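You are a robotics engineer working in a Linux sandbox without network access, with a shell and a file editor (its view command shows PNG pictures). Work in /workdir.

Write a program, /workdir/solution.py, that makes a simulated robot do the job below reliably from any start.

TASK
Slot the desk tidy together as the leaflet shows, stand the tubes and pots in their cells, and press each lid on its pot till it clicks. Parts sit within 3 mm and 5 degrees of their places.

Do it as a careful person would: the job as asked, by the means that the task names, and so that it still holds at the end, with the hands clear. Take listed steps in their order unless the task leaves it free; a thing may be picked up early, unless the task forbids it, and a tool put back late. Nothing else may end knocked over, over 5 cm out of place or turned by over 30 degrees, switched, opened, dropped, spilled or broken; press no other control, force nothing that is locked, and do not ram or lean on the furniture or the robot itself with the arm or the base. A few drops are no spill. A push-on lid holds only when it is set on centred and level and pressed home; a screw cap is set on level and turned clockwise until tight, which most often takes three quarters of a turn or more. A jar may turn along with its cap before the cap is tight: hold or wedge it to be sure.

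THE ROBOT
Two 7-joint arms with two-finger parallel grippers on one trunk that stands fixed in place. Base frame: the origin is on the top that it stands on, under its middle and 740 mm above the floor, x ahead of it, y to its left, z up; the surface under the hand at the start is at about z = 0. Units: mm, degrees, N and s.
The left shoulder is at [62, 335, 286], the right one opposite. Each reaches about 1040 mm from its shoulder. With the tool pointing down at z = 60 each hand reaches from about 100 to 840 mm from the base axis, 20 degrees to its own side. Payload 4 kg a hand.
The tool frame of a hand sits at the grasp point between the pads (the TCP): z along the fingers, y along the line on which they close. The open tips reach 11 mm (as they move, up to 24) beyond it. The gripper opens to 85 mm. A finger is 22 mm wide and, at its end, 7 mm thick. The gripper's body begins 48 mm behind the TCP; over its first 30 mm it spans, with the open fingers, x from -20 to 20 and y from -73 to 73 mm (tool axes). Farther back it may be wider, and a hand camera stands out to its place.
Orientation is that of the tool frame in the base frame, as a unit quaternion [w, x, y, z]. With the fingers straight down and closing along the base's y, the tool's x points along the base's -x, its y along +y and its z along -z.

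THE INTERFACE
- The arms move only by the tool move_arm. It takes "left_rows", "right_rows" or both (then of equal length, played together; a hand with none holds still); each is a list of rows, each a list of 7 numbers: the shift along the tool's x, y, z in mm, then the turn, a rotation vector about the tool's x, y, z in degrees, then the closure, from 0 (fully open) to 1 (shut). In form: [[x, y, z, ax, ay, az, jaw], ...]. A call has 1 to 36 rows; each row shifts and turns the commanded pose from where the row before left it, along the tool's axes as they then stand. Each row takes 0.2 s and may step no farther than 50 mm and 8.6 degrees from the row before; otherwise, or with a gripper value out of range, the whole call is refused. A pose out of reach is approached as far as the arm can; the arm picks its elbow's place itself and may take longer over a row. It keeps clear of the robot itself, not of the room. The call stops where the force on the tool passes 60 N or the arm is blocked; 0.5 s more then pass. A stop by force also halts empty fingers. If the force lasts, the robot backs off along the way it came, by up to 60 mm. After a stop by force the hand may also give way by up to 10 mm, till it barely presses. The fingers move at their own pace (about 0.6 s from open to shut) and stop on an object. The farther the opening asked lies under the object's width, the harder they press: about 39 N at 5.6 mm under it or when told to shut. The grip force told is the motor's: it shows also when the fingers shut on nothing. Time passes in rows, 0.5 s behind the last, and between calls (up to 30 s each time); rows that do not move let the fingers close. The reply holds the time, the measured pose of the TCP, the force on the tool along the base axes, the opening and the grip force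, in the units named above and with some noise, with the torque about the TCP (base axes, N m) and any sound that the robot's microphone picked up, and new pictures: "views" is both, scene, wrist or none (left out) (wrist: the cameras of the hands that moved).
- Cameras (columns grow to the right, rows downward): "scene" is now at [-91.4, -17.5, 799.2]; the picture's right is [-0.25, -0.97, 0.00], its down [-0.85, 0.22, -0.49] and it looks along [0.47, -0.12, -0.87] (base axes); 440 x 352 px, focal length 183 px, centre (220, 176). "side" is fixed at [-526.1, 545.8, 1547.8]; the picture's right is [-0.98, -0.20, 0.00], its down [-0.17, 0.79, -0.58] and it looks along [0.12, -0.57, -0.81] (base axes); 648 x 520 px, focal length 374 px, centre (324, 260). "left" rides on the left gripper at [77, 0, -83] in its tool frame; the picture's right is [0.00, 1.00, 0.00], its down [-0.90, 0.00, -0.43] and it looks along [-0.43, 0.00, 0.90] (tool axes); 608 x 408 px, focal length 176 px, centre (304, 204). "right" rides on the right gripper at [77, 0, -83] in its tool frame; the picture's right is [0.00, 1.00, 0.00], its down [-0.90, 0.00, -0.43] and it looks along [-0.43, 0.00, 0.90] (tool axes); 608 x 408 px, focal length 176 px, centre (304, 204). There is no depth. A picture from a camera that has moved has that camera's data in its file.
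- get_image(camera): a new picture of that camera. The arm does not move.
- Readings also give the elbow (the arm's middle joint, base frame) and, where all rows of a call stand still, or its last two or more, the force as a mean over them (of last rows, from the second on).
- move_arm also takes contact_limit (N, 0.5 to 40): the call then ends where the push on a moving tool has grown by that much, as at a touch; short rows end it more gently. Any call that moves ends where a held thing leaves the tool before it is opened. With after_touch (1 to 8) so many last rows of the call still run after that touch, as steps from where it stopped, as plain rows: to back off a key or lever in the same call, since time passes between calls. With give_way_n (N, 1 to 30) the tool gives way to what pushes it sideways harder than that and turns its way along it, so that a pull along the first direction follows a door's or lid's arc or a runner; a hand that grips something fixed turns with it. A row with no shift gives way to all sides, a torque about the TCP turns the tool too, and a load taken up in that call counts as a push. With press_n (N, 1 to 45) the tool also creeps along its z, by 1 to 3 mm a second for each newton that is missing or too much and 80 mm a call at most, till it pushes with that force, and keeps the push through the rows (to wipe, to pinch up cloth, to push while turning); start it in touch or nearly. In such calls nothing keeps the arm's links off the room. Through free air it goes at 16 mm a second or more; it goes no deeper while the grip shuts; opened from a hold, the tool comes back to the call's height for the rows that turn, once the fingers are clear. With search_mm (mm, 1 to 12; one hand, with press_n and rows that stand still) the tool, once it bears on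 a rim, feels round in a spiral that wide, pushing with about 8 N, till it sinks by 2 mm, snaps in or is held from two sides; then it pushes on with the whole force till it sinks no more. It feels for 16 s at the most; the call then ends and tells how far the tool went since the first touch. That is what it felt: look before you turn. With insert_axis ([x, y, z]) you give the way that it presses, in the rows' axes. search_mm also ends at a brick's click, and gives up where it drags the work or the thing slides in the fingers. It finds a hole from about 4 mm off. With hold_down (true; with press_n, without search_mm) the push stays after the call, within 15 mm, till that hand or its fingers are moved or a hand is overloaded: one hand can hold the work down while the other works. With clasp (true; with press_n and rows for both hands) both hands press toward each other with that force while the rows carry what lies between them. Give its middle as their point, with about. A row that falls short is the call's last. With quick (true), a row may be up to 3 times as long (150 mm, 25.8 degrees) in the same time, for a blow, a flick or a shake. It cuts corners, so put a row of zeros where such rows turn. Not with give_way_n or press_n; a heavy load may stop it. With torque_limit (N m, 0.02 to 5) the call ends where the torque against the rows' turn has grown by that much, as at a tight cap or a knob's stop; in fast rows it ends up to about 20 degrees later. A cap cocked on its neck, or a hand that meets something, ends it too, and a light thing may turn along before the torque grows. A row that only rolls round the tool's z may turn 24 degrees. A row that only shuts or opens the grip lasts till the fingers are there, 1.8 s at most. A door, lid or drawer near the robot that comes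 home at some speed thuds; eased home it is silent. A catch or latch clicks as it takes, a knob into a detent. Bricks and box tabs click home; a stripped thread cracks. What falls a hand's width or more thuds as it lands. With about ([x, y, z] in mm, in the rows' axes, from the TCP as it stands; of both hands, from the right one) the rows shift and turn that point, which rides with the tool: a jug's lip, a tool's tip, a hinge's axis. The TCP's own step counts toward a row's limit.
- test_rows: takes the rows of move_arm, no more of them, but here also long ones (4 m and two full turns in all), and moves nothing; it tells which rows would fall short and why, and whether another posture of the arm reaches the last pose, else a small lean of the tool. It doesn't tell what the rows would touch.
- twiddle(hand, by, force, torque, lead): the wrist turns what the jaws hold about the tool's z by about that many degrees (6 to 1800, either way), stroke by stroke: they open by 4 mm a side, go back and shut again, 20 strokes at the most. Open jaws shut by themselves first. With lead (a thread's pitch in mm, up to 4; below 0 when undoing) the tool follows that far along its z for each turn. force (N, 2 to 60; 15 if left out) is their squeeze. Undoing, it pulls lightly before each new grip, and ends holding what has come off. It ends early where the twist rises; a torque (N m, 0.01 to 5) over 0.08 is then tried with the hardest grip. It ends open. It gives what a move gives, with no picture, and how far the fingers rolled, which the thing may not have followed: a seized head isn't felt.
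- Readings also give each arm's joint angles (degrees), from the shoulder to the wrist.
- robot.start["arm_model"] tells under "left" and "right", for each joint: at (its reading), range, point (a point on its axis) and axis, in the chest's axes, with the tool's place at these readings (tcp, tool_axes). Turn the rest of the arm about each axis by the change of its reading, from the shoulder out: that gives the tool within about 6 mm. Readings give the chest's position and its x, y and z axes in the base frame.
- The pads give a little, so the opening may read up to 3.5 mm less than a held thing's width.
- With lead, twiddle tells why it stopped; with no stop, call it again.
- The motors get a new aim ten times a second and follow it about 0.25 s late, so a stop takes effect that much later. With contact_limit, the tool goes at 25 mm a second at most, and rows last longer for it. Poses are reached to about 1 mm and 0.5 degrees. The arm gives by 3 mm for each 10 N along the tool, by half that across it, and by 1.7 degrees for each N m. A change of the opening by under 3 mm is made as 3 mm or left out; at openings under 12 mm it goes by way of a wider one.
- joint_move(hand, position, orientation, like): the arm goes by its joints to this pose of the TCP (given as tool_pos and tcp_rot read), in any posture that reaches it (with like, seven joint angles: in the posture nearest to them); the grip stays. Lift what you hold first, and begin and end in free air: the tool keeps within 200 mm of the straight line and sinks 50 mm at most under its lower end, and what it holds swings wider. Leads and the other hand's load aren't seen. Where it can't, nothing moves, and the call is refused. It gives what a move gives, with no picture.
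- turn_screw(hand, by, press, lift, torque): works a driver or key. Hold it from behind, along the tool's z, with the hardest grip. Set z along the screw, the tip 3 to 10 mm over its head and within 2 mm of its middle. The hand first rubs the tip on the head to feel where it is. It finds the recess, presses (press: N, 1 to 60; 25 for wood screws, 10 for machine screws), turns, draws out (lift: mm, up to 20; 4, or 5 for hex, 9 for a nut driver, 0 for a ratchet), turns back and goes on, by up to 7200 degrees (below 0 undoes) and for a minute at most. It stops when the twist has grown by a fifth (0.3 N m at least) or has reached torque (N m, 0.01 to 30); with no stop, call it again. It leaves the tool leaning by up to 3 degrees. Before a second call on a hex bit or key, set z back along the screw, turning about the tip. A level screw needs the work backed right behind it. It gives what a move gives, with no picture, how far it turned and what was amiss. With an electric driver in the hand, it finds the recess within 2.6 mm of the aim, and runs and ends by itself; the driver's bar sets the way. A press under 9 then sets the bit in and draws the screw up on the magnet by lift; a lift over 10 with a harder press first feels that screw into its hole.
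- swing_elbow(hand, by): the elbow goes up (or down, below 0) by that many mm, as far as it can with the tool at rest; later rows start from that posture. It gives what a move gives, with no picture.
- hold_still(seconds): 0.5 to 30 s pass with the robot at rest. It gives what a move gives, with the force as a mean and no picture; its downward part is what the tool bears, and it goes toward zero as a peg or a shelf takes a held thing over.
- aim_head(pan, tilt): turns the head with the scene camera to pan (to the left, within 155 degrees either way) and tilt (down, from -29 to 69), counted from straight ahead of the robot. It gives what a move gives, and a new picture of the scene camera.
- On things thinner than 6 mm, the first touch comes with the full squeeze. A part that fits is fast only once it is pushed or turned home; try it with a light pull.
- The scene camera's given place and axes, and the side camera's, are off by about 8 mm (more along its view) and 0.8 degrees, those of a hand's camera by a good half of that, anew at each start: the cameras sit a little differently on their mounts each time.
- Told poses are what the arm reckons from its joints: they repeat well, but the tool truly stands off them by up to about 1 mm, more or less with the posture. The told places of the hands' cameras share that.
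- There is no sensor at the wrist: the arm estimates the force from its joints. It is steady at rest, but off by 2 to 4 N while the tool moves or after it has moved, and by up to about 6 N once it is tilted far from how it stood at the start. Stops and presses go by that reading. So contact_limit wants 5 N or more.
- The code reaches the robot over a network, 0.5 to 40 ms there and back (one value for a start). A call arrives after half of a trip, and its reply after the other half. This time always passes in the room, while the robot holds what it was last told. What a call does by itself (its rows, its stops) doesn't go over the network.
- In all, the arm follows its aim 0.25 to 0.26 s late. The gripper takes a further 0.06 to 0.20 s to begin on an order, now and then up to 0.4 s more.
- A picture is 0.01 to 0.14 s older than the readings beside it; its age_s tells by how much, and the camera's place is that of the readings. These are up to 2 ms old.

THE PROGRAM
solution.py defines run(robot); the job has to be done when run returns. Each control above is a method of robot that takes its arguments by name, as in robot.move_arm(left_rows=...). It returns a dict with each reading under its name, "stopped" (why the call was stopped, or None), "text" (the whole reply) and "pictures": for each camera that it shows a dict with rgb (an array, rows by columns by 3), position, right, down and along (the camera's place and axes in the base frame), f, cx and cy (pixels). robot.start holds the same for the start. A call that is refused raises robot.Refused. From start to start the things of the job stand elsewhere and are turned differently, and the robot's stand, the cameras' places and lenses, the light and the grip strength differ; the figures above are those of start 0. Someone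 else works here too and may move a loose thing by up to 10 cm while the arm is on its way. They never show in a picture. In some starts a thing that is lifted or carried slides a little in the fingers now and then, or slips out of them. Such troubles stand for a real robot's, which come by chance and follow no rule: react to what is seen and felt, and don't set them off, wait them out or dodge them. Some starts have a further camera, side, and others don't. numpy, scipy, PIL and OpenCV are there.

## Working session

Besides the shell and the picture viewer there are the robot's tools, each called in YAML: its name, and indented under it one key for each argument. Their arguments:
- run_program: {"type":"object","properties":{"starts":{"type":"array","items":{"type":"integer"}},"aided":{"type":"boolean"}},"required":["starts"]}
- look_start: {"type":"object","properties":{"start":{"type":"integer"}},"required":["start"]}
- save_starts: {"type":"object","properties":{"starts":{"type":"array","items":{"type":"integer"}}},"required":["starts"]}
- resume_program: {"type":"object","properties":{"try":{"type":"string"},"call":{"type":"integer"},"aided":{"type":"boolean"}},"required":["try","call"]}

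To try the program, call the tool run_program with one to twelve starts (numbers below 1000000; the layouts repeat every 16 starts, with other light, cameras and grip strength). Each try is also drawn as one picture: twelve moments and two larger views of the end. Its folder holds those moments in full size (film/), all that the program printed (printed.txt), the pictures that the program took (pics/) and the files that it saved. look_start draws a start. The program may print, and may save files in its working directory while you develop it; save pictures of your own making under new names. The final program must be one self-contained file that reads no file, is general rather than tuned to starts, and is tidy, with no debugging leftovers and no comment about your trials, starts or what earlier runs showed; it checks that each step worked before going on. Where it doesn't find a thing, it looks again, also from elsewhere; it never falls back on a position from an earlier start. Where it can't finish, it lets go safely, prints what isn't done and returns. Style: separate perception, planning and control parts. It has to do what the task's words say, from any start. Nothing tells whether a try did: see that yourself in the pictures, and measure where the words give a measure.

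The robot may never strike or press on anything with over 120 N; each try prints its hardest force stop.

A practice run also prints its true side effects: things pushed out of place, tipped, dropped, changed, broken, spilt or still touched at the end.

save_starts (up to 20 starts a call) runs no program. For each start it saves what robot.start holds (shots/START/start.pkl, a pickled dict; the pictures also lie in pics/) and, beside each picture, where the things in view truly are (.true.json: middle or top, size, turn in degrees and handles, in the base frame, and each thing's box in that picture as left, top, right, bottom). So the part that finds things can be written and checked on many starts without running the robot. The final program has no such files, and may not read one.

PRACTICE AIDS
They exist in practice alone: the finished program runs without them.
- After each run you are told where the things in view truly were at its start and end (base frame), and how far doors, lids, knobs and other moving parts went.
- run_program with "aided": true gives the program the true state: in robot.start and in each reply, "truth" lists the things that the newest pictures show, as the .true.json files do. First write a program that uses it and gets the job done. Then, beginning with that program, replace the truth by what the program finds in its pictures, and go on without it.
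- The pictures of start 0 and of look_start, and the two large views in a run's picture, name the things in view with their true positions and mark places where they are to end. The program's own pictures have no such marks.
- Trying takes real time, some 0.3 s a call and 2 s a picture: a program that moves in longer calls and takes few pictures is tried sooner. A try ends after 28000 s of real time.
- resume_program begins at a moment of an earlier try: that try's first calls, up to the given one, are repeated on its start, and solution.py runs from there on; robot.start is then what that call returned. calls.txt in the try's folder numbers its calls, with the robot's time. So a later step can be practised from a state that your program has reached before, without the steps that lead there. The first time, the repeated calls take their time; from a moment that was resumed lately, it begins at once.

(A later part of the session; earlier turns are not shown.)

run_program:
  starts: [16,21,20,28]
  aided: true

```text
start 16: the program ran to its end; ended at 518 s after 377 calls; force stops 0; side effects: none; picture: runs/012_start16/film.png
truly, at the start (base frame, mm): grooved base middle [230.0, -117.0, 8.0], turned -6.0 degrees; sloping panel middle [355.0, 163.0, 43.0], turned -90.0 degrees; sloping panel middle [355.0, 129.0, 43.0], turned -90.0 degrees; sloping panel middle [355.0, 95.0, 43.0], turned -90.0 degrees; sloping panel middle [355.0, 61.0, 43.0], turned -90.0 degrees; low slotted panel middle [436.0, -100.0, 23.0], turned -90.0 degrees; medium slotted panel middle [470.0, -100.0, 30.0], turned -90.0 degrees; tall slotted panel middle [504.0, -100.0, 37.0], turned -90.0 degrees; blue pen tube middle [424.0, -285.0, 56.0], turned 99.0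 degrees; teal pen tube middle [391.0, -382.0, 50.0], turned 6.0 degrees; purple pen tube middle [110.0, -248.0, 44.0], turned -104.0 degrees; red little pot middle [177.0, -351.0, 31.0], turned -178.0 degrees; orange little pot middle [299.0, -243.0, 31.0], turned -86.0 degrees; yellow little pot middle [489.0, -409.0, 31.0], turned 30.0 degrees; red pot lid middle [193.0, 123.0, 13.0], turned -98.0 degrees; orange pot lid middle [482.0, 180.0, 13.0], turned 17.0 degrees
truly, at the end (base frame, mm): grooved base middle [229.0, -121.0, 8.0], turned -5.0 degrees; sloping panel middle [145.0, -114.0, 44.0], turned -5.0 degrees; sloping panel middle [201.0, -119.0, 44.0], turned -5.0 degrees; sloping panel middle [257.0, -124.0, 44.0], turned -5.0 degrees; sloping panel middle [313.0, -129.0, 44.0], turned -5.0 degrees; low slotted panel middle [224.0, -178.0, 32.0], turned -5.0 degrees; medium slotted panel middle [229.0, -121.0, 39.0], turned -5.0 degrees; tall slotted panel middle [234.0, -66.0, 46.0], turned -5.0 degrees; blue pen tube middle [176.0, -89.0, 71.0], turned 155.0 degrees; teal pen tube middle [233.0, -92.0, 65.0], turned 71.0 degrees; purple pen tube middle [288.0, -98.0, 59.0], turned -70.0 degrees; red little pot middle [171.0, -144.0, 46.0], turned 78.0 degrees; orange little pot middle [226.0, -148.0, 46.0], turned -41.0 degrees; yellow little pot middle [283.0, -154.0, 46.0], turned 74.0 degrees; red pot lid middle [171.0, -144.0, 84.0], turned -123.0 degrees; orange pot lid middle [226.0, -148.0, 84.0], turned -38.0 degrees
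. ] F [0.6, -1.6, 0.2] op 42.9 6.1 the force on the tool changed by as much as was asked; the c 
   result [-0.33 -0.26 31.  ] 0 [15.0, 77.0]
orange pot left 25 [ 0.    0.   72.59] 80.0 130.0
   398.6 grip [ 298.6 -242.7   73.2] F [1.0, -1.0, 0.9] op 43.2 6.9  
   base [ 229.29 -120.9 ] -5.0 0.69 86 ([229.0, -121.0], -5.0) inhand (array([ 0.35,  0.61, 31.2 ]), '', 0)
   base [ 229.05 -120.47] -5.1 0.88 101 ([229.0, -121.0], -5.0) inhand (array([-0.29,  0.57, 32.  ]), '', 0)
   410.0 in 0,0 [-0.02 -0.77 -0.5 ] [ 226.  -149.1   87.7] F [-0.6, -0.5, 1.8] op 43.2 7.0 the force on the tool changed by as much as was asked; the c 
   result [-0.55 -0.15 31.  ] 0 [15.0, 77.0]
red pot left 36 [ 0.    0.   73.53] 220.0 120.0
   426.8 grip [ 176.7 -351.5   74. ] F [-0.2, 0.2, 2.1] op 43.2 7.4  
   base [ 229.07 -120.3 ] -4.9 0.90 78 ([229.0, -121.0], -5.0) inhand (array([ 0.15, -0.03, 31.5 ]), '', 1)
   base [ 229.07 -120.25] -5.1 0.93 83 ([229.0, -121.0], -5.0) inhand (array([ 0.08,  0.45, 31.  ]), '', 1)
   441.7 in 0,0 [-0.36  0.31 -0.5 ] [ 170.4 -142.5   88.5] F [0.1, -0.3, 2.4] op 43.2 7.3 the force on the tool changed by as much as was asked; the c 
   result [-0.86  0.94 31.  ] 0 [15.0, 77.0]
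orange pot lid left 10 [ 0.    0.   38.23] 180.0 130.0
   459.2 grip [482.  180.3  37.9] F [0.7, -1.3, 1.5] op 14.7 25.3  
   base [ 228.77 -120.04] -5.0 0.79 96 ([229.0, -121.0], -5.0) inhand (array([ 0.09,  0.37, 13.  ]), '', 0)
   base [ 228.81 -120.19] -5.0 0.84 98 ([229.0, -121.0], -5.0) inhand (array([ 0.49, -0.28, 12.8 ]), '', 0)
   470.0 in 0,0 [0.02 0.37 3.4 ] [ 226.6 -147.6  110.3] F [-1.1, 0.6, 2.5] op 14.7 24.1 the force on the tool changed by as much as was asked; the c 
   472.6 press [ 0.79 -1.91  2.1 ] [ 227.  -149.6  109. ] F [-2.9, 6.8, 27.5] op 14.7 24.7  ['heard: snap']
   result [-0.64  0.84 15.  ] 0 [71.0, 97.0]
red pot lid left 16 [ 0.    0.   38.23] 150.0 130.0
   486.0 grip [193.8 122.9  38.1] F [-0.3, -0.7, 1.4] op 14.7 24.8  
   base [ 228.78 -120.61] -4.9 0.90 95 ([229.0, -121.0], -5.0) inhand (array([ 0.02, -0.05, 13.5 ]), '', 1)
   base [ 228.8  -120.35] -5.0 0.90 95 ([229.0, -121.0], -5.0) inhand (array([ 0.1 , -0.11, 13.3 ]), '', 1)
   499.1 in 0,0 [-0.28 -0.49  3.1 ] [ 170.9 -144.2  110.2] F [-0.5, -0.9, 0.9] op 14.7 25.0 the force on the tool changed by as much as was asked; the c 
   501.6 press [ 0.51 -1.46 -1.8 ] [ 171.5 -145.1  105.3] F [-1.0, 5.3, 27.8] op 14.7 24.8  ['heard: snap']
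   result [ 0.23  0.03 15.  ] 0 [71.0, 97.0]
517.7

start 21: the program ran to its end; ended at 590 s after 462 calls; force stops 0; side effects: none; picture: runs/012_start21/film.png
truly, at the start (base frame, mm): grooved base middle [294.0, -76.0, 8.0], turned -80.0 degrees; sloping panel middle [355.0, 213.0, 43.0], turned -90.0 degrees; sloping panel middle [355.0, 179.0, 43.0], turned -90.0 degrees; sloping panel middle [355.0, 145.0, 43.0], turned -90.0 degrees; sloping panel middle [355.0, 111.0, 43.0], turned -90.0 degrees; low slotted panel middle [436.0, -50.0, 23.0], turned -90.0 degrees; medium slotted panel middle [470.0, -50.0, 30.0], turned -90.0 degrees; tall slotted panel middle [504.0, -50.0, 37.0], turned -90.0 degrees; blue pen tube middle [541.0, -334.0, 56.0], turned -15.0 degrees; teal pen tube middle [359.0, -345.0, 50.0], turned -7.0 degrees; purple pen tube middle [72.0, -109.0, 44.0], turned -91.0 degrees; red little pot middle [458.0, -256.0, 31.0], turned 55.0 degrees; orange little pot middle [143.0, -115.0, 31.0], turned -1.0 degrees; yellow little pot middle [201.0, -262.0, 31.0], turned 2.0 degrees; red pot lid middle [172.0, 111.0, 13.0], turned 89.0 degrees; orange pot lid middle [573.0, 229.0, 13.0], turned -156.0 degrees
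truly, at the end (base frame, mm): grooved base middle [298.0, -75.0, 8.0], turned -80.0 degrees; sloping panel middle [284.0, 8.0, 44.0], turned -80.0 degrees; sloping panel middle [294.0, -47.0, 44.0], turned -80.0 degrees; sloping panel middle [303.0, -103.0, 44.0], turned -80.0 degrees; sloping panel middle [313.0, -158.0, 44.0], turned -80.0 degrees; low slotted panel middle [244.0, -85.0, 32.0], turned -80.0 degrees; medium slotted panel middle [299.0, -75.0, 39.0], turned -80.0 degrees; tall slotted panel middle [354.0, -66.0, 46.0], turned -80.0 degrees; blue pen tube middle [260.0, 81.0, 22.0], turned -103.0 degrees; teal pen tube middle [327.0, -68.0, 65.0], turned 91.0 degrees; purple pen tube middle [336.0, -126.0, 59.0], turned -50.0 degrees; red little pot middle [330.0, -79.0, 146.0], turned 163.0 degrees; orange little pot middle [271.0, -81.0, 46.0], turned 48.0 degrees; yellow little pot middle [280.0, -136.0, 46.0], turned -58.0 degrees; red pot lid middle [261.0, -25.0, 28.0], turned 69.0 degrees; orange pot lid middle [382.0, 30.0, 13.0], turned 176.0 degrees
3)
   490.2 in -1.5,0 [69.12 59.22 97.91] [328.9 -87.9 186.9] F [-2.1, 1.5, -0.1] op 42.9 7.1 the force on the tool changed by as much as was asked; the c ['right hand out of reach, approached as far as the arm can: row 3 (row 3: joint 1 at its end (1 is at the shoulder); short by 3.0 mm and 0.0 degrees)']
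   base [297.87 -75.49] -80.0 0.70 70 ([298.0, -75.0], -80.0) inhand (array([ 0.72, -0.65, 33.05]), '', 1)
   497.4 in 0,1.5 [63.75 61.54 94.83] [329.4 -83.7 183.7] F [-0.5, 1.0, -2.3] op 43.3 6.7 the force on the tool changed by as much as was asked; the c ['right hand out of reach, approached as far as the arm can: row 3 (row 3: joint 1 at its end (1 is at the shoulder); short by 6.0 mm and 1.0 degrees)']
   base [298.51 -74.96] -80.1 0.83 85 ([298.0, -75.0], -80.0) inhand (array([ 1.61, -1.48, 36.53]), '', 0)
   504.9 in 0,-1.5 [60.18 60.7  93.64] [329.2 -80.2 182.5] F [-1.2, -1.2, -0.1] op 43.3 9.3 the force on the tool changed by as much as was asked; the c ['right hand out of reach, approached as far as the arm can: row 3 (row 3: joint 1 at its end (1 is at the shoulder); short by 5.0 mm and 1.0 degrees)']
   result [ 65.5   58.82 131.  ] 0 [115.0, 177.0]
orange pot lid left 16 [ 0.    0.   38.23] 90.0 120.0
   524.3 grip [573.2 229.4  38.6] F [0.7, 0.1, 1.9] op 14.8 26.0  
   base [299.85 -74.03] -79.9 0.79 56 ([298.0, -75.0], -80.0) inhand (array([ 0.62,  0.41, 13.3 ]), '', 1)
   USE TRUTH
   base [299.89 -73.89] -79.9 0.80 56 ([298.0, -75.0], -80.0) inhand (array([ 0.54,  0.12, 13.5 ]), '', 1)
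   USE TRUTH
   538.4 in 0,0 [-87.84 126.96  53.51] [380.   29.8 161.1] F [0.0, 0.6, 0.4] op 14.8 25.7  
   539.1 press [-88.4  128.38  53.51] [381.3  30.6 161.1] F [-0.9, 0.6, 0.4] op 14.8 26.2  ['left hand out of reach, approached as far as the arm can: row 1 (row 1: joint 1 at its end (1 is at the shoulder); short by 0.0 mm and 0.0 degrees)']
   result [-88.82 128.96 -56.  ] 0 [0.0, 26.0]
red pot lid right 15 [ 0.    0.   38.23] 250.0 310.0
   559.4 grip [171.9 111.1  37.9] F [-2.4, -0.4, -0.8] op 14.8 25.8  
   base [298.79 -74.55] -79.9 0.80 56 ([298.0, -75.0], -80.0) inhand (array([-0.19, -0.88, 13.6 ]), '', 2)
   base [298.6  -74.88] -80.0 0.96 55 ([298.0, -75.0], -80.0) inhand (array([-0.23,  0.12, 13.3 ]), '', 2)
   571.3 in 0,0 [ 0.6   0.48 -4.1 ] [261.6 -25.  102.8] F [-0.7, 0.3, 0.4] op 14.8 26.4  
   573.8 press [ -0.23  -0.15 -56.4 ] [261.1 -24.5  50.5] F [-6.7, -3.8, 17.8] op 14.8 25.2  
   result [  0.33   0.24 -41.  ] 0 [15.0, 41.0]
590.2

start 20: the program ran to its end; ended at 749 s after 562 calls; force stops 0; side effects: none; picture: runs/012_start20/film.png
truly, at the start (base frame, mm): grooved base middle [170.0, -32.0, 8.0], turned 75.0 degrees; sloping panel middle [355.0, 263.0, 43.0], turned -90.0 degrees; sloping panel middle [355.0, 229.0, 43.0], turned -90.0 degrees; sloping panel middle [355.0, 195.0, 43.0], turned -90.0 degrees; sloping panel middle [355.0, 161.0, 43.0], turned -90.0 degrees; low slotted panel middle [436.0, 0.0, 23.0], turned -90.0 degrees; medium slotted panel middle [470.0, 0.0, 30.0], turned -90.0 degrees; tall slotted panel middle [504.0, 0.0, 37.0], turned -90.0 degrees; blue pen tube middle [572.0, -292.0, 56.0], turned 44.0 degrees; teal pen tube middle [426.0, -278.0, 50.0], turned -140.0 degrees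; purple pen tube middle [469.0, -201.0, 44.0], turned 31.0 degrees; red little pot middle [362.0, -192.0, 31.0], turned -88.0 degrees; orange little pot middle [166.0, -218.0, 31.0], turned -76.0 degrees; yellow little pot middle [336.0, -301.0, 31.0], turned 115.0 degrees; red pot lid middle [159.0, 185.0, 13.0], turned -42.0 degrees; orange pot lid middle [328.0, 83.0, 13.0], turned -105.0 degrees
truly, at the end (base frame, mm): grooved base middle [166.0, -30.0, 8.0], turned 74.0 degrees; sloping panel middle [142.0, -111.0, 51.0], turned 75.0 degrees; sloping panel middle [360.0, 260.0, 18.0], turned -111.0 degrees; sloping panel middle [183.0, 33.0, 17.0], turned -104.0 degrees; sloping panel middle [210.0, 113.0, 2.0], turned -33.0 degrees; low slotted panel middle [220.0, -45.0, 37.0], turned 74.0 degrees; medium slotted panel middle [165.0, -30.0, 45.0], turned 74.0 degrees; tall slotted panel middle [111.0, -16.0, 51.0], turned 74.0 degrees; blue pen tube middle [124.0, -76.0, 71.0], turned 108.0 degrees; teal pen tube middle [141.0, -22.0, 65.0], turned -74.0 degrees; purple pen tube middle [156.0, 34.0, 63.0], turned -69.0 degrees; red little pot middle [177.0, -90.0, 46.0], turned -6.0 degrees; orange little pot middle [166.0, -218.0, 31.0], turned -76.0 degrees; yellow little pot middle [209.0, 18.0, 50.0], turned 169.0 degrees; red pot lid middle [177.0, -90.0, 84.0], turned -57.0 degrees; orange pot lid middle [195.0, -42.0, 28.0], turned -131.0 degrees
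3 109 ([166.0, -30.0], 74.0) inhand (array([ 0.39,  0.1 , 32.7 ]), '', 0)
   607.1 in 1.5,0 [ 0.52 -0.13  1.7 ] [208.8  17.1  89.4] F [-0.3, -0.6, -0.4] op 43.2 10.7 the force on the tool changed by as much as was asked; the c 
   result [ 1.99 -0.1  35.  ] 0 [19.0, 81.0]
orange pot left 25 [ 0.    0.   72.59] 90.0 310.0
   627.5 grip [ 167.3 -218.2  152.9] F [0.1, 0.5, -0.1] op 40.5 0.1  
   base [168.76 -22.07] 74.4 0.67 62 ([166.0, -30.0], 74.0) inhand (array([ -97.89, -153.54, -111.64]), '', 0)
   USE TRUTH
   base [166.9  -28.13] 74.5 0.51 48 ([166.0, -30.0], 74.0) inhand (array([ -97.33, -152.64,  -40.45]), '', 0)
   USE TRUTH
   641.3 in 0,0 [ 0.25 -0.04 -4.  ] [193.  -38.7 163.9] F [0.3, 1.0, 0.2] op 40.5 0.0  
   result [-180.72  -23.82   16.  ] 0 [0.0, 62.0]
red pot left 29 [ 0.    0.   73.56] 30.0 40.0
   657.9 grip [ 362.2 -192.3   73.6] F [0.5, 1.2, -0.9] op 43.2 10.0  
   base [166.4  -31.41] 73.4 0.78 104 ([166.0, -30.0], 74.0) inhand (array([ 0.31, -0.66, 31.4 ]), '', 1)
   base [165.65 -31.43] 74.2 0.80 101 ([166.0, -30.0], 74.0) inhand (array([ 1.11, -0.5 , 30.9 ]), '', 1)
   670.3 in 0,0 [-0.25  0.53  1.7 ] [177.1 -92.5  90.4] F [0.3, 0.5, 0.2] op 43.2 10.7 the force on the tool changed by as much as was asked; the c 
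   result [-0.57  0.34 31.  ] 0 [15.0, 77.0]
orange pot lid left 10 [ 0.    0.   38.23] 130.0 30.0
   684.7 grip [328.1  82.6  37.8] F [0.5, 0.5, -0.2] op 14.9 30.2  
   base [167.02 -30.07] 74.3 0.82 99 ([166.0, -30.0], 74.0) inhand (array([ 0.11,  0.48, 13.6 ]), '', 1)
   base [166.92 -29.46] 74.2 0.87 102 ([166.0, -30.0], 74.0) inhand (array([ 0.53,  1.01, 13.  ]), '', 1)
   694.5 in 0,0 [-0.05  0.17 -4.3 ] [193.6 -37.4 102.5] F [-0.8, -0.4, -0.4] op 14.9 29.5  
   697.0 press [ -4.49  -2.47 -15.49] [195.9 -41.9  91.3] F [2.9, 0.1, 26.7] op 14.9 29.8  
   result [ -3.54  -3.18 -41.  ] 0 [15.0, 41.0]
red pot lid right 17 [ 0.    0.   38.23] 220.0 130.0
   719.7 grip [159.1 184.9  38.7] F [0.2, -0.2, 1.6] op 14.3 29.8  
   base [165.76 -29.13] 74.3 0.89 93 ([166.0, -30.0], 74.0) inhand (array([ 0.63, -0.37, 12.9 ]), '', 1)
   base [166.09 -29.25] 74.2 0.99 105 ([166.0, -30.0], 74.0) inhand (array([ 0.02, -0.07, 12.6 ]), '', 1)
   731.3 in 0,0 [0.42 0.26 3.2 ] [177.7 -90.5 110.9] F [-0.8, 0.5, 2.8] op 14.3 30.0 the force on the tool changed by as much as was asked; the c 
   733.8 press [0.83 0.44 1.6 ] [177.8 -90.1 109.3] F [-2.2, -3.6, 27.6] op 14.9 30.0  ['heard: snap']
   result [ 1.36  0.89 15.  ] 0 [71.0, 97.0]
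748.9

start 28: the program ran to its end; ended at 567 s after 437 calls; force stops 2, the hardest at 68 N; side effects: none; picture: runs/012_start28/film.png
truly, at the start (base frame, mm): grooved base middle [313.0, -84.0, 8.0], turned -89.0 degrees; sloping panel middle [355.0, 163.0, 43.0], turned -90.0 degrees; sloping panel middle [355.0, 129.0, 43.0], turned -90.0 degrees; sloping panel middle [355.0, 95.0, 43.0], turned -90.0 degrees; sloping panel middle [355.0, 61.0, 43.0], turned -90.0 degrees; low slotted panel middle [436.0, -100.0, 23.0], turned -90.0 degrees; medium slotted panel middle [470.0, -100.0, 30.0], turned -90.0 degrees; tall slotted panel middle [504.0, -100.0, 37.0], turned -90.0 degrees; blue pen tube middle [525.0, -405.0, 56.0], turned -66.0 degrees; teal pen tube middle [425.0, -320.0, 50.0], turned -115.0 degrees; purple pen tube middle [375.0, -231.0, 44.0], turned 68.0 degrees; red little pot middle [154.0, -196.0, 31.0], turned 124.0 degrees; orange little pot middle [243.0, -246.0, 31.0], turned 39.0 degrees; yellow little pot middle [180.0, -395.0, 31.0], turned -66.0 degrees; red pot lid middle [107.0, -86.0, 13.0], turned -58.0 degrees; orange pot lid middle [611.0, 173.0, 13.0], turned 156.0 degrees
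truly, at the end (base frame, mm): grooved base middle [316.0, -85.0, 8.0], turned -90.0 degrees; sloping panel middle [314.0, -1.0, 44.0], turned -89.0 degrees; sloping panel middle [315.0, -57.0, 44.0], turned -89.0 degrees; sloping panel middle [316.0, -113.0, 44.0], turned -89.0 degrees; sloping panel middle [317.0, -169.0, 44.0], turned -89.0 degrees; low slotted panel middle [260.0, -85.0, 32.0], turned -89.0 degrees; medium slotted panel middle [316.0, -85.0, 39.0], turned -89.0 degrees; tall slotted panel middle [372.0, -84.0, 46.0], turned -89.0 degrees; blue pen tube middle [196.0, -29.0, 30.0], turned 97.0 degrees; teal pen tube middle [344.0, -83.0, 65.0], turned -33.0 degrees; purple pen tube middle [346.0, -139.0, 59.0], turned 126.0 degrees; red little pot middle [287.0, -27.0, 66.0], turned 165.0 degrees; orange little pot middle [287.0, -85.0, 46.0], turned 52.0 degrees; yellow little pot middle [287.0, -140.0, 46.0], turned -16.0 degrees; red pot lid middle [248.0, -58.0, 65.0], turned 5.0 degrees; orange pot lid middle [288.0, -85.0, 85.0], turned 106.0 degrees
-1.1, -0.1, 0.1] op 43.6 13.3 the force on the tool changed by as much as was asked; the c 
   base [316.28 -85.78] -89.5 1.00 31 ([316.0, -85.0], -89.0) inhand (array([ 3.46,  0.67, 31.6 ]), '', 9)
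   472.6 in 1.5,0 [ 3.75  3.19 23.8 ] [290.9 -33.3 111.4] F [-1.1, 0.2, 0.6] op 43.2 12.4 the force on the tool changed by as much as was asked; the c 
   base [316.02 -85.79] -89.4 1.00 27 ([316.0, -85.0], -89.0) inhand (array([ 6.62,  0.92, 35.02]), '', 20)
   477.9 in -1.5,0 [ 0.05  0.   32.  ] [287.4 -30.1 119.6] F [-1.6, -0.6, -0.4] op 42.2 11.5 the force on the tool changed by as much as was asked; the c 
   base [315.94 -85.79] -89.4 1.00 36 ([316.0, -85.0], -89.0) inhand (array([ 8.32, -0.97, 37.15]), '', 25)
   484.7 in 0,1.5 [ 3.65  3.43 29.6 ] [290.6 -33.3 117.2] F [-0.8, 0.9, 0.6] op 42.2 11.3 the force on the tool changed by as much as was asked; the c 
   base [316.09 -85.78] -89.4 1.00 26 ([316.0, -85.0], -90.0) inhand (array([10.44,  0.01, 39.48]), '', 31)
   493.3 in 0,-1.5 [ 3.52  1.18 26.3 ] [288.7 -33.1 113.9] F [-2.4, -0.5, -0.6] op 42.2 11.7 the force on the tool changed by as much as was asked; the c 
   result [ 0.  3. 52.] 31 [26.0, 108.0]
orange pot lid left 25 [ 0.    0.   39.16] 70.0 110.0
   509.8 grip [611.1 172.7  39.6] F [-2.3, 0.3, -0.2] op 14.9 38.8  
   base [315.6  -85.38] -89.4 0.75 84 ([316.0, -85.0], -90.0) inhand (array([-0.3 , -0.08, 13.  ]), '', 1)
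   base [315.92 -85.38] -89.4 0.73 77 ([316.0, -85.0], -90.0) inhand (array([-0.09, -0.42, 13.1 ]), '', 1)
   520.4 in 0,0 [0.82 0.54 7.4 ] [288.  -86.5 116. ] F [-1.0, -0.1, 0.2] op 14.9 38.7 the force on the tool changed by as much as was asked; the c 
   522.9 press [2.6  3.01 5.5 ] [290.4 -88.2 114.1] F [-4.2, 1.3, 27.8] op 14.9 38.8  
   result [-0.49  0.   19.  ] 8 [71.0, 104.0]
red pot lid left 11 [ 0.    0.   38.23] 350.0 100.0
   537.9 grip [107.5 -86.5  38.8] F [-0.9, 0.5, 1.3] op 14.9 38.8  
   base [315.27 -85.11] -89.3 0.75 87 ([316.0, -85.0], -89.0) inhand (array([ 0.14, -0.73, 13.4 ]), '', 1)
   base [315.79 -85.3 ] -89.4 0.72 79 ([316.0, -85.0], -89.0) inhand (array([ 0.01, -0.27, 16.2 ]), '', 9)
   550.1 in 0,0 [ 6.38  1.69 30.39] [288.9 -35.7 138.2] F [-2.5, -0.1, 3.9] op 14.9 39.0 the force on the tool changed by as much as was asked; the c ['stops so far: 2, the hardest at 68 N']
   552.6 press [ 9.17  2.11 28.89] [289.2 -38.5 136.7] F [-3.5, 1.7, 27.9] op 14.9 38.9  ['stops so far: 2, the hardest at 68 N']
   result [ 29. -40.  -4.] 31 [38.0, 93.0]
566.8
```

```bash
cd /workdir; f(){ sed -E 's/the force on the tool changed by as much as was asked; the c/TOUCH/; s/array//; s/ +/ /g; s/\[ /[/g; s/ \]/]/g' runs/012_start$1/printed.txt; }; f 16 | grep -v '^ base' | head -42 | cut -c1-140
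```

```text
mount [-2.85 0.87 0.99] [-0.41 0.03 -0.37] base [229.36 -118.55 0.69] -5.61 0.91
mount [-1.67 0.73 4.94] [-0.15 -0.26 -0.62] base [229.8 -117.26 -0.06] -5.58 0.93
sloping panel 1 left 13 [0. 0. 60.28] 0.0 0.0
 76.2 grip [355.3 162.7 66.5] F [0.5, 0.3, 1.2] op 4.0 21.9 
 89.9 in 0 [0.3 -2.09 1.16] [146.4 -110.5 67.6] F [-0.2, -0.9, 1.5] op 4.0 21.1 TOUCH 
 result [-0.29 -0.35 38.] 0 [7.0, 80.0]
sloping panel 2 left 12 [0. 0. 60.28] 0.0 0.0
 105.4 grip [355.1 129.2 65.6] F [-1.3, -0.5, 0.4] op 4.0 21.6 
 121.9 in 0 [-0.32 -1.28 1.16] [201.1 -116.8 66.7] F [-1.1, 0.3, 0.7] op 4.0 21.2 TOUCH 
 result [-1.06 -0.54 38.] 0 [7.0, 80.0]
sloping panel 3 left 10 [0. 0. 60.28] 0.0 0.0
 136.3 grip [355.4 95.3 66.3] F [0.2, -0.4, 0.1] op 4.0 21.3 
 152.9 in 0 [-0.09 -1.61 1.06] [256.9 -122.9 67.3] F [0.3, -1.0, 0.9] op 4.0 21.7 TOUCH 
 result [0.15 -0.55 38.] 0 [7.0, 80.0]
sloping panel 4 left 7 [0. 0. 60.28] 0.0 0.0
 166.5 grip [355.2 60.9 66.3] F [0.2, -0.5, 0.3] op 4.0 21.3 
 183.0 in 0 [0.05 2.26 0.86] [312.8 -126.4 67.1] F [0.0, -0.2, 1.7] op 4.0 21.7 TOUCH 
 result [0.29 0.35 38.] 0 [7.0, 80.0]
tall slotted panel left 10 [0. 0. 66.28] 0.0 0.0
 195.5 grip [503.6 -100.2 71.7] F [-0.2, -0.4, 1.8] op 4.0 21.0 
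 208.4 in 0,0 [-0.33 -0.09 0.06] [234. -65.1 80.7] F [-1.7, -0.2, 1.7] op 4.0 21.1 TOUCH 
 result [0.1 0.22 31.] 0 [15.0, 77.0]
medium slotted panel left 10 [0. 0. 52.28] 0.0 0.0
 222.5 grip [470.2 -100.2 58.6] F [-1.0, -0.9, 1.6] op 4.0 21.2 
 235.7 in 0,0 [0.1 0.55 0.06] [229.1 -119.9 67.6] F [-0.3, -0.8, 1.6] op 4.0 21.5 TOUCH 
 result [0.91 1.08 24.] 0 [15.0, 63.0]
low slotted panel left 8 [0. 0. 38.28] 0.0 0.0
 251.1 grip [436.1 -99.7 44.1] F [-2.5, 0.0, 0.8] op 4.0 21.6 
 262.9 in 0,0 [-0.55 -0.56 0.06] [223.1 -176.9 53.1] F [0.0, -0.2, 1.8] op 4.0 21.0 TOUCH 
 result [-0.1 -0.22 17.] 0 [15.0, 49.0]
purple tube left 16 [0. 0. 91.06] 220.0 260.0
 278.2 grip [110.4 -247.6 91.1] F [0.4, -0.2, 0.6] op 42.9 6.7 
 289.6 in 0,0 [0.61 -0.44 -0.34] [287.4 -97. 105.7] F [-0.9, 0.1, 1.3] op 42.9 6.8 TOUCH 
 result [0.77 0.05 44.] 0 [15.0, 103.0]
teal tube right 10 [0. 0. 102.09] 120.0 190.0
 306.5 grip [391. -381.9 101.9] F [0.5, -1.2, 1.4] op 43.2 8.5 
 320.2 in 0,0 [0.8 0.92 -0.34] [232.2 -91.6 116.5] F [-1.0, -3.5, 0.9] op 43.2 8.8 TOUCH 
 result [1.46 1.24 50.] 0 [15.0, 115.0]
blue tube right 5 [0. 0. 114.09] 120.0 180.0
 332.1 grip [424.3 -284.6 114.3] F [-1.6, -0.2, 0.8] op 43.5 7.9 
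 USE TRUTH
 348.7 in 0,0 [0.12 -0.71 -2.4] [175.2 -89.3 126.9] F [-1.7, -3.0, 6.6] op 43.5 9.1 
```

```bash
cd /workdir; f(){ sed -E 's/the force on the tool changed by as much as was asked; the c/TOUCH/; s/array//; s/ +/ /g; s/\[ /[/g; s/ \]/]/g' runs/012_start$1/printed.txt; }; f 20 | head -44 | cut -c1-170
```

```text
mount [-0.61 -2.04 7.64] [0. 0.09 0.07] base [170.51 -32.29 1.61] 74.52 0.92
mount [2.3 0.85 8.24] [0.24 -0.3 0.55] base [170.63 -31.95 -0.02] 74.67 0.91
sloping panel 1 left 12 [0. 0. 60.28] 0.0 0.0
 86.1 grip [354.5 262.9 66.1] F [0.8, 0.5, -0.3] op 4.1 25.9 
 base [170.29 -31.75] 74.6 0.99 339 ([170.0, -32.0], 75.0) inhand (([-0.28, 0.5 , 37.2]), 0.3, 0)
 base [170.68 -31.8] 74.6 0.96 326 ([170.0, -32.0], 75.0) inhand (([-0.39, 0.52, 36.62]), -0.6, 4)
 105.5 in 0 [-0.27 1.91 0.62] [147.1 -112.6 66.7] F [-0.7, -0.3, 1.0] op 4.1 26.9 TOUCH 
 result [-0.2 -0.22 38.] 0 [7.0, 80.0]
sloping panel 2 left 12 [0. 0. 60.28] 0.0 0.0
 122.2 grip [354.7 229.1 67.] F [0.4, 0.3, 1.1] op 4.1 26.4 
 125.3 carry [354.4 227.8 202.4] F [0.7, 0.2, -1.3] op 0.0 24.8 the held thing left the tool; the commanded pose is now the 
 base [172.1 -31.97] 74.1 0.90 269 ([169.0, -32.0], 74.0) inhand (([-31.46, 5.35, -123.34]), -20.6, 90)
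 USE TRUTH
 base [169.52 -32.3] 74.3 0.88 256 ([169.0, -32.0], 74.0) inhand (([-78.5 , -6.18, 11.96]), 11.1, 0)
 140.3 in 0 [21.27 -4.35 5.01] [172.7 -39.4 72.] F [-0.3, -0.3, 0.5] op 0.0 24.2 
 base [169.5 -32.24] 74.3 0.91 226 ([169.0, -32.0], 74.0) inhand (([-75.28, -8.82, 30.04]), 9.7, 0)
 151.3 in 1.5 [18.37 2.93 -13.65] [168.4 -41.2 53.2] F [0.3, 0.8, 0.1] op 0.0 24.3 
 result [-56.2 -0.22 38.] 0 [7.0, 80.0]
sloping panel 3 left 13 [0. 0. 60.28] 0.0 0.0
 166.2 grip [354.5 195. 66.5] F [-1.5, -0.4, 0.1] op 4.1 26.4 
 base [169.43 -31.83] 74.4 0.96 216 ([169.0, -32.0], 74.0) inhand (([-0.46, 0.45, 36.1]), -0.5, 0)
 base [169.78 -31.98] 74.3 0.97 173 ([169.0, -32.0], 74.0) inhand (([0.35, 0.48, 33.11]), 0.3, 5)
 185.3 in 0 [-0.67 0.66 4.] [177.3 -5.4 70.5] F [0.9, 0.5, 1.1] op 4.1 26.4 TOUCH 
 base [169. -31.11] 74.3 0.98 178 ([168.0, -31.0], 74.0) inhand (([0.04, 1.14, 33.05]), -0.3, 4)
 193.3 in 1.5 [1.57 -3.9 13.01] [177.1 -3. 79.4] F [-0.4, 0.6, 0.2] op 4.1 25.9 TOUCH 
 base [168.94 -31.32] 74.3 0.98 176 ([168.0, -31.0], 74.0) inhand (([0.03, 1.23, 34.16]), -0.3, 0)
 200.8 in -1.5 [-1.71 2.1 5.6] [174.2 -5.4 72.1] F [-0.1, 0.6, 1.2] op 4.1 26.3 TOUCH 
 base [166.31 -31.84] 74.4 0.98 175 ([166.0, -32.0], 74.0) inhand (([-0.86, 1.22, 34.06]), -0.4, 2)
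 208.8 in 3 [2.69 -3.03 13.49] [174.2 -2.2 79.9] F [-0.2, 0.3, -0.9] op 4.1 26.3 TOUCH 
 base [166.32 -32.15] 74.5 0.98 193 ([166.0, -32.0], 74.0) inhand (([-0.37, 0.78, 33.52]), 0.2, 1)
 214.9 in -3 [-3.67 -4.71 12.33] [173.5 -9. 78.7] F [-0.4, 1.5, -0.6] op 4.1 26.2 TOUCH 
 result [35.32 0.47 11.] 90 [15.0, 19.0]
sloping panel 4 left 11 [0. 0. 60.28] 0.0 0.0
 231.3 grip [355.3 161.2 66.6] F [-0.1, 0.2, -0.4] op 4.1 25.8 
 base [166.34 -31.74] 74.7 0.86 140 ([166.0, -32.0], 74.0) inhand (([-0.72, 1.04, 34.4]), 0.3, 2)
 base [166.39 -31.86] 74.5 0.80 86 ([166.0, -32.0], 74.0) inhand (([-0.42, 1.76, 34.84]), 0.2, 4)
 244.7 in 0 [-0.24 -3.78 15.1] [187.6 48.7 81.5] F [2.0, 0.4, 1.3] op 4.1 26.2 TOUCH 
 base [166.13 -32.06] 74.5 0.78 83 ([166.0, -32.0], 74.0) inhand (([-0.55, 1.79, 35.14]), -0.2, 1)
 249.2 in 1.5 [2.05 -3.09 14.86] [188. 51.3 81.3] F [0.6, 0.3, 1.6] op 4.1 25.8 TOUCH 
 base [166.22 -32.22] 74.4 0.84 93 ([166.0, -32.0], 74.0) inhand (([0.07, 1.57, 34.42]), 0.3, 0)
 256.4 in -1.5 [-1.49 -3.66 15.06] [187.5 47.1 81.5] F [-0.3, 0.5, 0.0] op 4.1 26.3 TOUCH 
 base [166.33 -32.12] 74.5 0.82 89 ([166.0, -32.0], 74.0) inhand (([-0.27, 2.02, 34.66]), -0.2, 1)
 263.6 in 3 [2.65 -3.47 14.76] [188.7 51.7 81.2] F [0.1, 0.3, 0.7] op 4.1 26.0 TOUCH 
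 base [166.32 -32.2] 74.5 0.86 108 ([166.0, -32.0], 74.0) inhand (([-0.6 , 1.46, 34.72]), -0.3, 0)
```

```bash
cd /workdir; cat > dev/pr.sh <<'EOF'
sed -E 's/the force on the tool changed by as much as was asked; the c/TOUCH/; s/array//; s/ +/ /g; s/\[ /[/g; s/ \]/]/g' /workdir/runs/$1/printed.txt
EOF
chmod +x dev/pr.sh; for s in 21 28; do echo == $s; dev/pr.sh 012_start$s | sed -E 's/^ base.*inhand/  ih/; s/F \[[^]]*\] //; s/^ ([0-9.]+) grip \[[^]]*\]/ grip/' | cut -c1-190 | awk '/^ (in|grip|result|USE)|^  ih|^ [0-9]/{printf "%s;",$0;next}{printf "\n%s:",$0}' | cut -c1-900 | head -17; done
```

```text
== 21

mount [4.61 -0.57 -3.37] [-0.31 -0.29 -0.21] base [293.96 -75.84 -0.19] -79.99 0.98:
mount [-1.28 2.52 5.06] [0.07 -0.49 0.18] base [294.27 -75.12 0.45] -79.91 0.98:
sloping panel 1 left 11 [0. 0. 60.28] 0.0 0.0: grip op 3.9 22.1 ;  ih (([0.07, -0.05, 36.7]), -0.1, 0);  ih (([0.44, -0.38, 36.57]), -0.1, 4); USE TRUTH; 94.8 in 0 [0.1 2.2 0.8] [282.5 7.3 67.] op 3.9 22.3 TOUCH ; result [-0.17 0.63 38.] 0 [7.0, 80.0];
sloping panel 2 left 11 [0. 0. 60.28] 0.0 0.0: grip op 3.9 22.5 ;  ih (([-0.68, 0.39, 37.]), 0.0, 0);  ih (([-0.44, -0.73, 36.81]), 0.1, 4); 122.4 in 0 [-0.03 1.36 0.7] [292.5 -47.2 67.3] op 3.9 22.5 TOUCH ; result [-0.28 0.43 38.] 0 [7.0, 80.0];
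sloping panel 3 left 11 [0. 0. 60.28] 0.0 0.0: grip op 3.9 22.7 ;  ih (([-0.17, -0.11, 36.6]), -0.5, 0);  ih (([0.89, -0.65, 36.27]), -0.5, 4); USE TRUTH; 150.4 in 0 [-0.09 1.9 1.2] [302.9 -102.5 67.3] op 3.9 22.9 TOUCH ; result [0.44 0.56 38.] 0 [7.0, 80.0];
sloping panel 4 left 8 [0. 0. 60.28] 0.0 0.0: grip op 3.9 22.5 ;  ih (([0.36, 0.09, 36.4]), 0.1, 0);  ih (([0.41, 0.12, 36.29]), -0.8, 4); 179.4 in 0 [0.76 1.82 0.8] [314.5 -156.9 67.3] op 3.9 22.3 TOUCH ; result [-0.47 1.52 38.] 0 [7.0, 80.0];
tall slotted panel left 10 [0. 0. 66.28] 0.0 0.0: grip op 3.9 22.4 ;  ih (([-1.01, 0.55, 30.91]), -89.5, 0);  ih (([-0.8, 0.3, 30.8]), -90.1, 0); 207.3 in 0,0 [0.34 -0.51 -0.2] [353.6 -64.7 80.8] op 3.9 22.6 TOUCH ; result [-0.3 -0.1 31.] 0 [15.0, 77.0];
medium slotted panel left 9 [0. 0. 52.28] 0.0 0.0: grip op 3.9 22.4 ;  ih (([-0.73, 0.7 , 23.2]), -90.2, 0);  ih (([-0.57, -0.12, 24.]), -90.3, 0); 233.0 in 0,0 [-0.01 1.02 0.1] [299.6 -74.3 67.3] op 3.9 22.1 TOUCH ; result [-0.81 1.16 24.] 0 [15.0, 63.0];
low slotted panel left 7 [0. 0. 38.28] 0.0 0.0: grip op 3.9 22.0 ;  ih (([-0.52, 0.51, 16.5]), -90.0, 0);  ih (([-0.43, 0.63, 16.9]), -90.4, 0); 260.2 in 0,0 [-0.28 0.3 0.2] [244.1 -83.8 53.] op 3.9 22.1 TOUCH ; result [-0.69 0.27 17.] 0 [15.0, 49.0];
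purple tube left 7 [0. 0. 90.09] 150.0 270.0: grip op 43.3 9.0 ;  ih (([-0.26, 1.49, 44.6]), '', 0);  ih (([-0.58, 1.35, 44.]), '', 0); USE TRUTH; 290.5 in 0,0 [-0.01 -0.08 -0.4] [335.2 -126.2 105.5] op 43.3 9.1 TOUCH ; result [0.82 0.57 44.] 0 [15.0, 103.0];
teal tube right 11 [0. 0. 102.09] 160.0 340.0: grip op 42.9 6.9 ;  ih (([-0.37, -0.31, 50.59]), '', 1);  ih (([-0.92, -0.84, 50.6]), '', 1); 321.9 in 0,0 [-1.08 -0.47 -0.5] [326.6 -69.3 115.9] op 42.9 7.3 TOUCH ; result [-1.05 0.62 50.] 0 [15.0, 115.0];
blue tube right 5 [0. 0. 114.09] 170.0 0.0: grip op 43.3 9.5 ;  ih (([-0.34, 0.28, 55.9]), '', 0);  ih (([-0.24, 0.19, 55.8]), '', 0); 349.7 in 0,0 [11.11 12.36 93.03] [329.5 -25.8 221.8] op 43.3 9.0 ['right hand out of reach, approached as far as the arm can: row 6 (row 6: joint 1 at its end (1 is at the shoulder); short ;  ih (([0.47, 0. , 55.9]), '', 1); 356.7 in 1.5,0 [8.93 14.73 82.46] [330.6 -24.3 211.2] op 43.3 9.4 ['right hand out of reach, approached as far as the arm can: row 3 (row 3: joint 1 at its end (1 is at the shoulder); short;  ih (([0.4 , -0.3 , 56.49]), '', 2); 364.1 in -1.5,0 [6.76 15.97 67.03] [331.2 -24. 195.7] op 43.3 9.6 ['right hand out of reach, approached as far as the arm can: row 5 (row 5: joint 1 at its end (1 is at the shoulder); short;  ih (([-0.41, -0.05, 55.92]), '', 3); 371.5 in 0,1.5 [5.46 17.69 59.77] [332.9 -22.7 188.4] op 43.3 9.0 TOUCH ['right han
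yellow pot left 18 [0. 0. 72.59] 70.0 90.0: grip op 43.3 9.6 ;  ih (([0.1 , -0.36, 30.4]), '', 0);  ih (([-0.83, -0.06, 31.3]), '', 0); 418.1 in 0,0 [0.01 -0.74 0.] [281. -136.2 87.6] op 43.3 9.3 TOUCH ; result [0.95 -0.32 31.] 0 [15.0, 77.0];
orange pot left 20 [0. 0. 72.59] 0.0 130.0: grip op 43.3 9.5 ;  ih (([0.07, 0.84, 30.6]), '', 1);  ih (([0.4 , 0.47, 30.4]), '', 1); 444.6 in 0,0 [-0.02 -1.2 -0.6] [270.5 -81.1 86.9] op 43.3 9.8 TOUCH ; result [1.22 0.37 31.] 0 [15.0, 77.0];
red pot right 34 [0. 0. 73.56] 180.0 40.0: grip op 42.9 7.3 ;  ih (([0.14, -0.53, 31.]), '', 1);  ih (([-0.36, -0.42, 32.]), '', 1); 476.1 in 0,0 [78.73 53.26 111.23] [326.1 -95.1 200.4] op 42.9 7.4 ['right hand out of reach, approached as far as the arm can: row 4 (row 4: joint 1 at its end (1 is at the shoulder); short;  ih (([-0.12, -0.87, 31.88]), '', 2); 483.1 in 1.5,0 [74.25 56.08 102.21] [327.3 -91.9 191.3] op 42.9 7.1 ['right hand out of reach, approached as far as the arm can: row 3 (row 3: joint 1 at its end (1 is at the shoulder); sho;  ih (([0.09, -0.8 , 31.96]), '', 3); 490.2 in -1.5,0 [69.12 59.22 97.91] [328.9 -87.9 186.9] op 42.9 7.1 TOUCH ['right hand out of reach, approached as far as the arm can: row 3 (row 3: joint 1 at its end (1 is at the shoulder;  ih (([0.72, -0.65, 33.05]), '', 1); 497.4 in 0,1.5 [63.75 61.54 94.83] [329.4 -83.7 183.7] op 43.3 6.7 TOUCH ['right h
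orange pot lid left 16 [0. 0. 38.23] 90.0 120.0: grip op 14.8 26.0 ;  ih (([0.62, 0.41, 13.3]), '', 1); USE TRUTH;  ih (([0.54, 0.12, 13.5]), '', 1); USE TRUTH; 538.4 in 0,0 [-87.84 126.96 53.51] [380. 29.8 161.1] op 14.8 25.7 ; 539.1 press [-88.4 128.38 53.51] [381.3 30.6 161.1] op 14.8 26.2 ['left hand out of reach, approached as far as the arm can: row 1 (row 1: joint 1 at its end (1 is at the shoulder); short b; result [-88.82 128.96 -56.] 0 [0.0, 26.0];
== 28

mount [-3.36 3.32 -5.16] [0.28 0.28 0.33] base [312.91 -85.22 0.18] -88.92 0.99:
mount [-3.87 0.53 16.98] [-0.2 0.28 -0.04] base [313.17 -84.6 0.24] -88.75 0.99:
sloping panel 1 left 11 [0. 0. 60.28] 0.0 0.0: grip op 4.0 35.3 ;  ih (([0.17, -0.11, 36.2]), -0.3, 0);  ih (([0.23, 0.05, 36.33]), -0.3, 4); 97.8 in 0 [0.07 1.68 0.66] [313.7 -0.8 67.] op 4.0 35.1 TOUCH ; result [0.01 1.47 38.] 0 [7.0, 80.0];
sloping panel 2 left 10 [0. 0. 60.28] 0.0 0.0: grip op 4.0 34.8 ;  ih (([0.13, 0.2 , 36.4]), -0.3, 0);  ih (([0.83, -0.28, 36.5]), -0.3, 4); 123.3 in 0 [0.83 2.1 0.76] [316.5 -57.7 66.8] op 4.0 35.4 TOUCH ; result [1. 0.47 38.] 0 [7.0, 80.0];
sloping panel 3 left 10 [0. 0. 60.28] 0.0 0.0: grip op 4.0 34.8 ;  ih (([-0.23, -0.38, 36.4]), 0.3, 0);  ih (([-0.46, -0.31, 37.]), 0.3, 4); 151.7 in 0 [0.31 1.46 0.56] [317.9 -113.5 66.9] op 4.0 35.3 TOUCH ; result [0.01 0.51 38.] 0 [7.0, 80.0];
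sloping panel 4 left 6 [0. 0. 60.28] 0.0 0.0: grip op 4.0 34.5 ;  ih (([-0.73, 0.2 , 36.]), 0.0, 0);  ih (([-0.58, -0.68, 36.28]), -0.0, 4); 177.4 in 0 [0.34 -1.79 0.56] [315.7 -169.6 67.] op 4.0 35.2 ; result [0. -0. 38.] 0 [7.0, 80.0];
tall slotted panel left 9 [0. 0. 66.28] 0.0 0.0: grip op 4.0 35.1 ;  ih (([-0.1 , -0.14, 31.5]), -89.9, 0);  ih (([0.21, 0.15, 30.6]), -90.4, 0); 206.3 in 0,0 [0.73 -0.63 -0.24] [371.3 -85.5 81.] op 4.0 35.0 TOUCH ; result [0. -1. 31.] 0 [15.0, 77.0];
medium slotted panel left 9 [0. 0. 52.28] 0.0 0.0: grip op 4.0 34.9 ;  ih (([0.21, 0.17, 23.8]), -89.6, 0);  ih (([-0.33, -0.26, 23.6]), -89.6, 0); 230.1 in 0,0 [0.52 -0.29 -0.34] [315. -85.3 66.4] op 4.0 34.7 TOUCH ; result [1. -1. 24.] 0 [15.0, 63.0];
low slotted panel left 13 [0. 0. 38.28] 0.0 0.0: grip op 4.0 34.5 ;  ih (([-0.11, -0.12, 17.1]), -89.7, 0);  ih (([0.2 , 0.38, 17.1]), -89.7, 0); 254.4 in 0,0 [0.46 0.72 -0.44] [259.8 -86. 53.] op 4.0 35.1 TOUCH ; result [1. 0. 17.] 0 [15.0, 49.0];
purple tube left 9 [0. 0. 90.09] 120.0 270.0: grip op 42.9 13.1 ;  ih (([-1.25, -0.42, 44.1]), '', 0); USE TRUTH;  ih (([-1. , -0.17, 44.]), '', 0); 280.1 in 0,0 [0.55 -0.39 -0.1] [345.6 -141.8 105.1] op 42.9 13.2 TOUCH ; result [0. 3. 44.] 0 [15.0, 103.0];
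teal tube right 10 [0. 0. 102.09] 170.0 340.0: grip op 42.9 14.1 ;  ih (([0.07, -0.27, 49.8]), '', 0);  ih (([0.01, -0.27, 49.9]), '', 0); 312.3 in 0,0 [0.18 -0.37 -0.4] [344. -85.5 116.9] op 42.9 14.0 TOUCH ; result [1. 0. 50.] 0 [15.0, 115.0];
blue tube right 5 [0. 0. 114.09] 150.0 0.0: grip op 42.9 11.0 ;  ih (([0.17, -0.38, 55.9]), '', 0);  ih (([0.11, -0.04, 56.3]), '', 1); 341.7 in 0,0 [0.95 3.12 57.82] [345.6 -32.1 186.6] op 42.9 10.8 ['right hand out of reach, approached as far as the arm can: row 5 (row 5: joint 1 at its end (1 is at the shoulder); short b;  ih (([-0.05, -0. , 55.59]), '', 1); 350.4 in 1.5,0 [1.16 5.19 51.73] [347.1 -32.7 180.5] op 42.9 11.0 ['right hand out of reach, approached as far as the arm can: row 6 (row 6: joint 1 at its end (1 is at the shoulder); short;  ih (([0.71, 0.16, 56.4]), '', 1); 357.5 in -1.5,0 [-2.37 8.47 61.54] [349. -29.3 190.3] op 42.9 13.1 TOUCH ;  ih (([0.36, 0.86, 56.58]), '', 2); 364.8 in 0,1.5 [-2.45 8.45 60.53] [349.2 -28.9 189.3] op 42.9 13.5 ['right hand out of reach, approached as far as the arm can: row 4 (row 4: joint 1 at its end (1 is at the shoulder); shor;  ih (([0
yellow pot right 26 [0. 0. 73.53] 140.0 280.0: grip op 43.2 14.4 ;  ih (([0.56, -1.34, 31.7]), '', 0);  ih (([0.79, -0.9 , 31.8]), '', 1); 402.9 in 0,0 [-0.89 -0.37 -0.6] [288.3 -140.5 88.3] op 43.2 14.5 TOUCH ; result [0. -1. 31.] 0 [15.0, 77.0];
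orange pot left 25 [0. 0. 72.59] 30.0 130.0: grip op 42.9 11.2 ;  ih (([0.47, -0.1 , 31.9]), '', 1);  ih (([0.67, 0.01, 31.8]), '', 0); 436.1 in 0,0 [0.02 0.31 -0.6] [288. -86. 87.7] op 42.9 10.8 TOUCH ; result [1. 0. 31.] 0 [15.0, 77.0];
red pot left 30 [0. 0. 72.59] 100.0 230.0: grip op 43.2 12.9 ;  ih (([0.11, -0.2 , 31.2]), '', 0);  ih (([-0.51, 0.06, 30.9]), '', 0); 464.0 in 0,0 [0.96 -0.06 33.6] [287.7 -30.5 121.2] op 43.6 13.3 TOUCH ;  ih (([3.46, 0.67, 31.6]), '', 9); 472.6 in 1.5,0 [3.75 3.19 23.8] [290.9 -33.3 111.4] op 43.2 12.4 TOUCH ;  ih (([6.62, 0.92, 35.02]), '', 20); 477.9 in -1.5,0 [0.05 0. 32.] [287.4 -30.1 119.6] op 42.2 11.5 TOUCH ;  ih (([8.32, -0.97, 37.15]), '', 25); 484.7 in 0,1.5 [3.65 3.43 29.6] [290.6 -33.3 117.2] op 42.2 11.3 TOUCH ;  ih (([10.44, 0.01, 39.48]), '', 31); 493.3 in 0,-1.5 [3.52 1.18 26.3] [288.7 -33.1 113.9] op 42.2 11.7 TOUCH ; result [0. 3. 52.] 31 [26.0, 108.0];
orange pot lid left 25 [0. 0. 39.16] 70.0 110.0: grip op 14.9 38.8 ;  ih (([-0.3 , -0.08, 13.]), '', 1);  ih (([-0.09, -0.42, 13.1]), '', 1); 520.4 in 0,0 [0.82 0.54 7.4] [288. -86.5 116.] op 14.9 38.7 TOUCH ; 522.9 press [2.6 3.01 5.5] [290.4 -88.2 114.1] op 14.9 38.8 ; result [-0.49 0. 19.] 8 [71.0, 104.0];
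```

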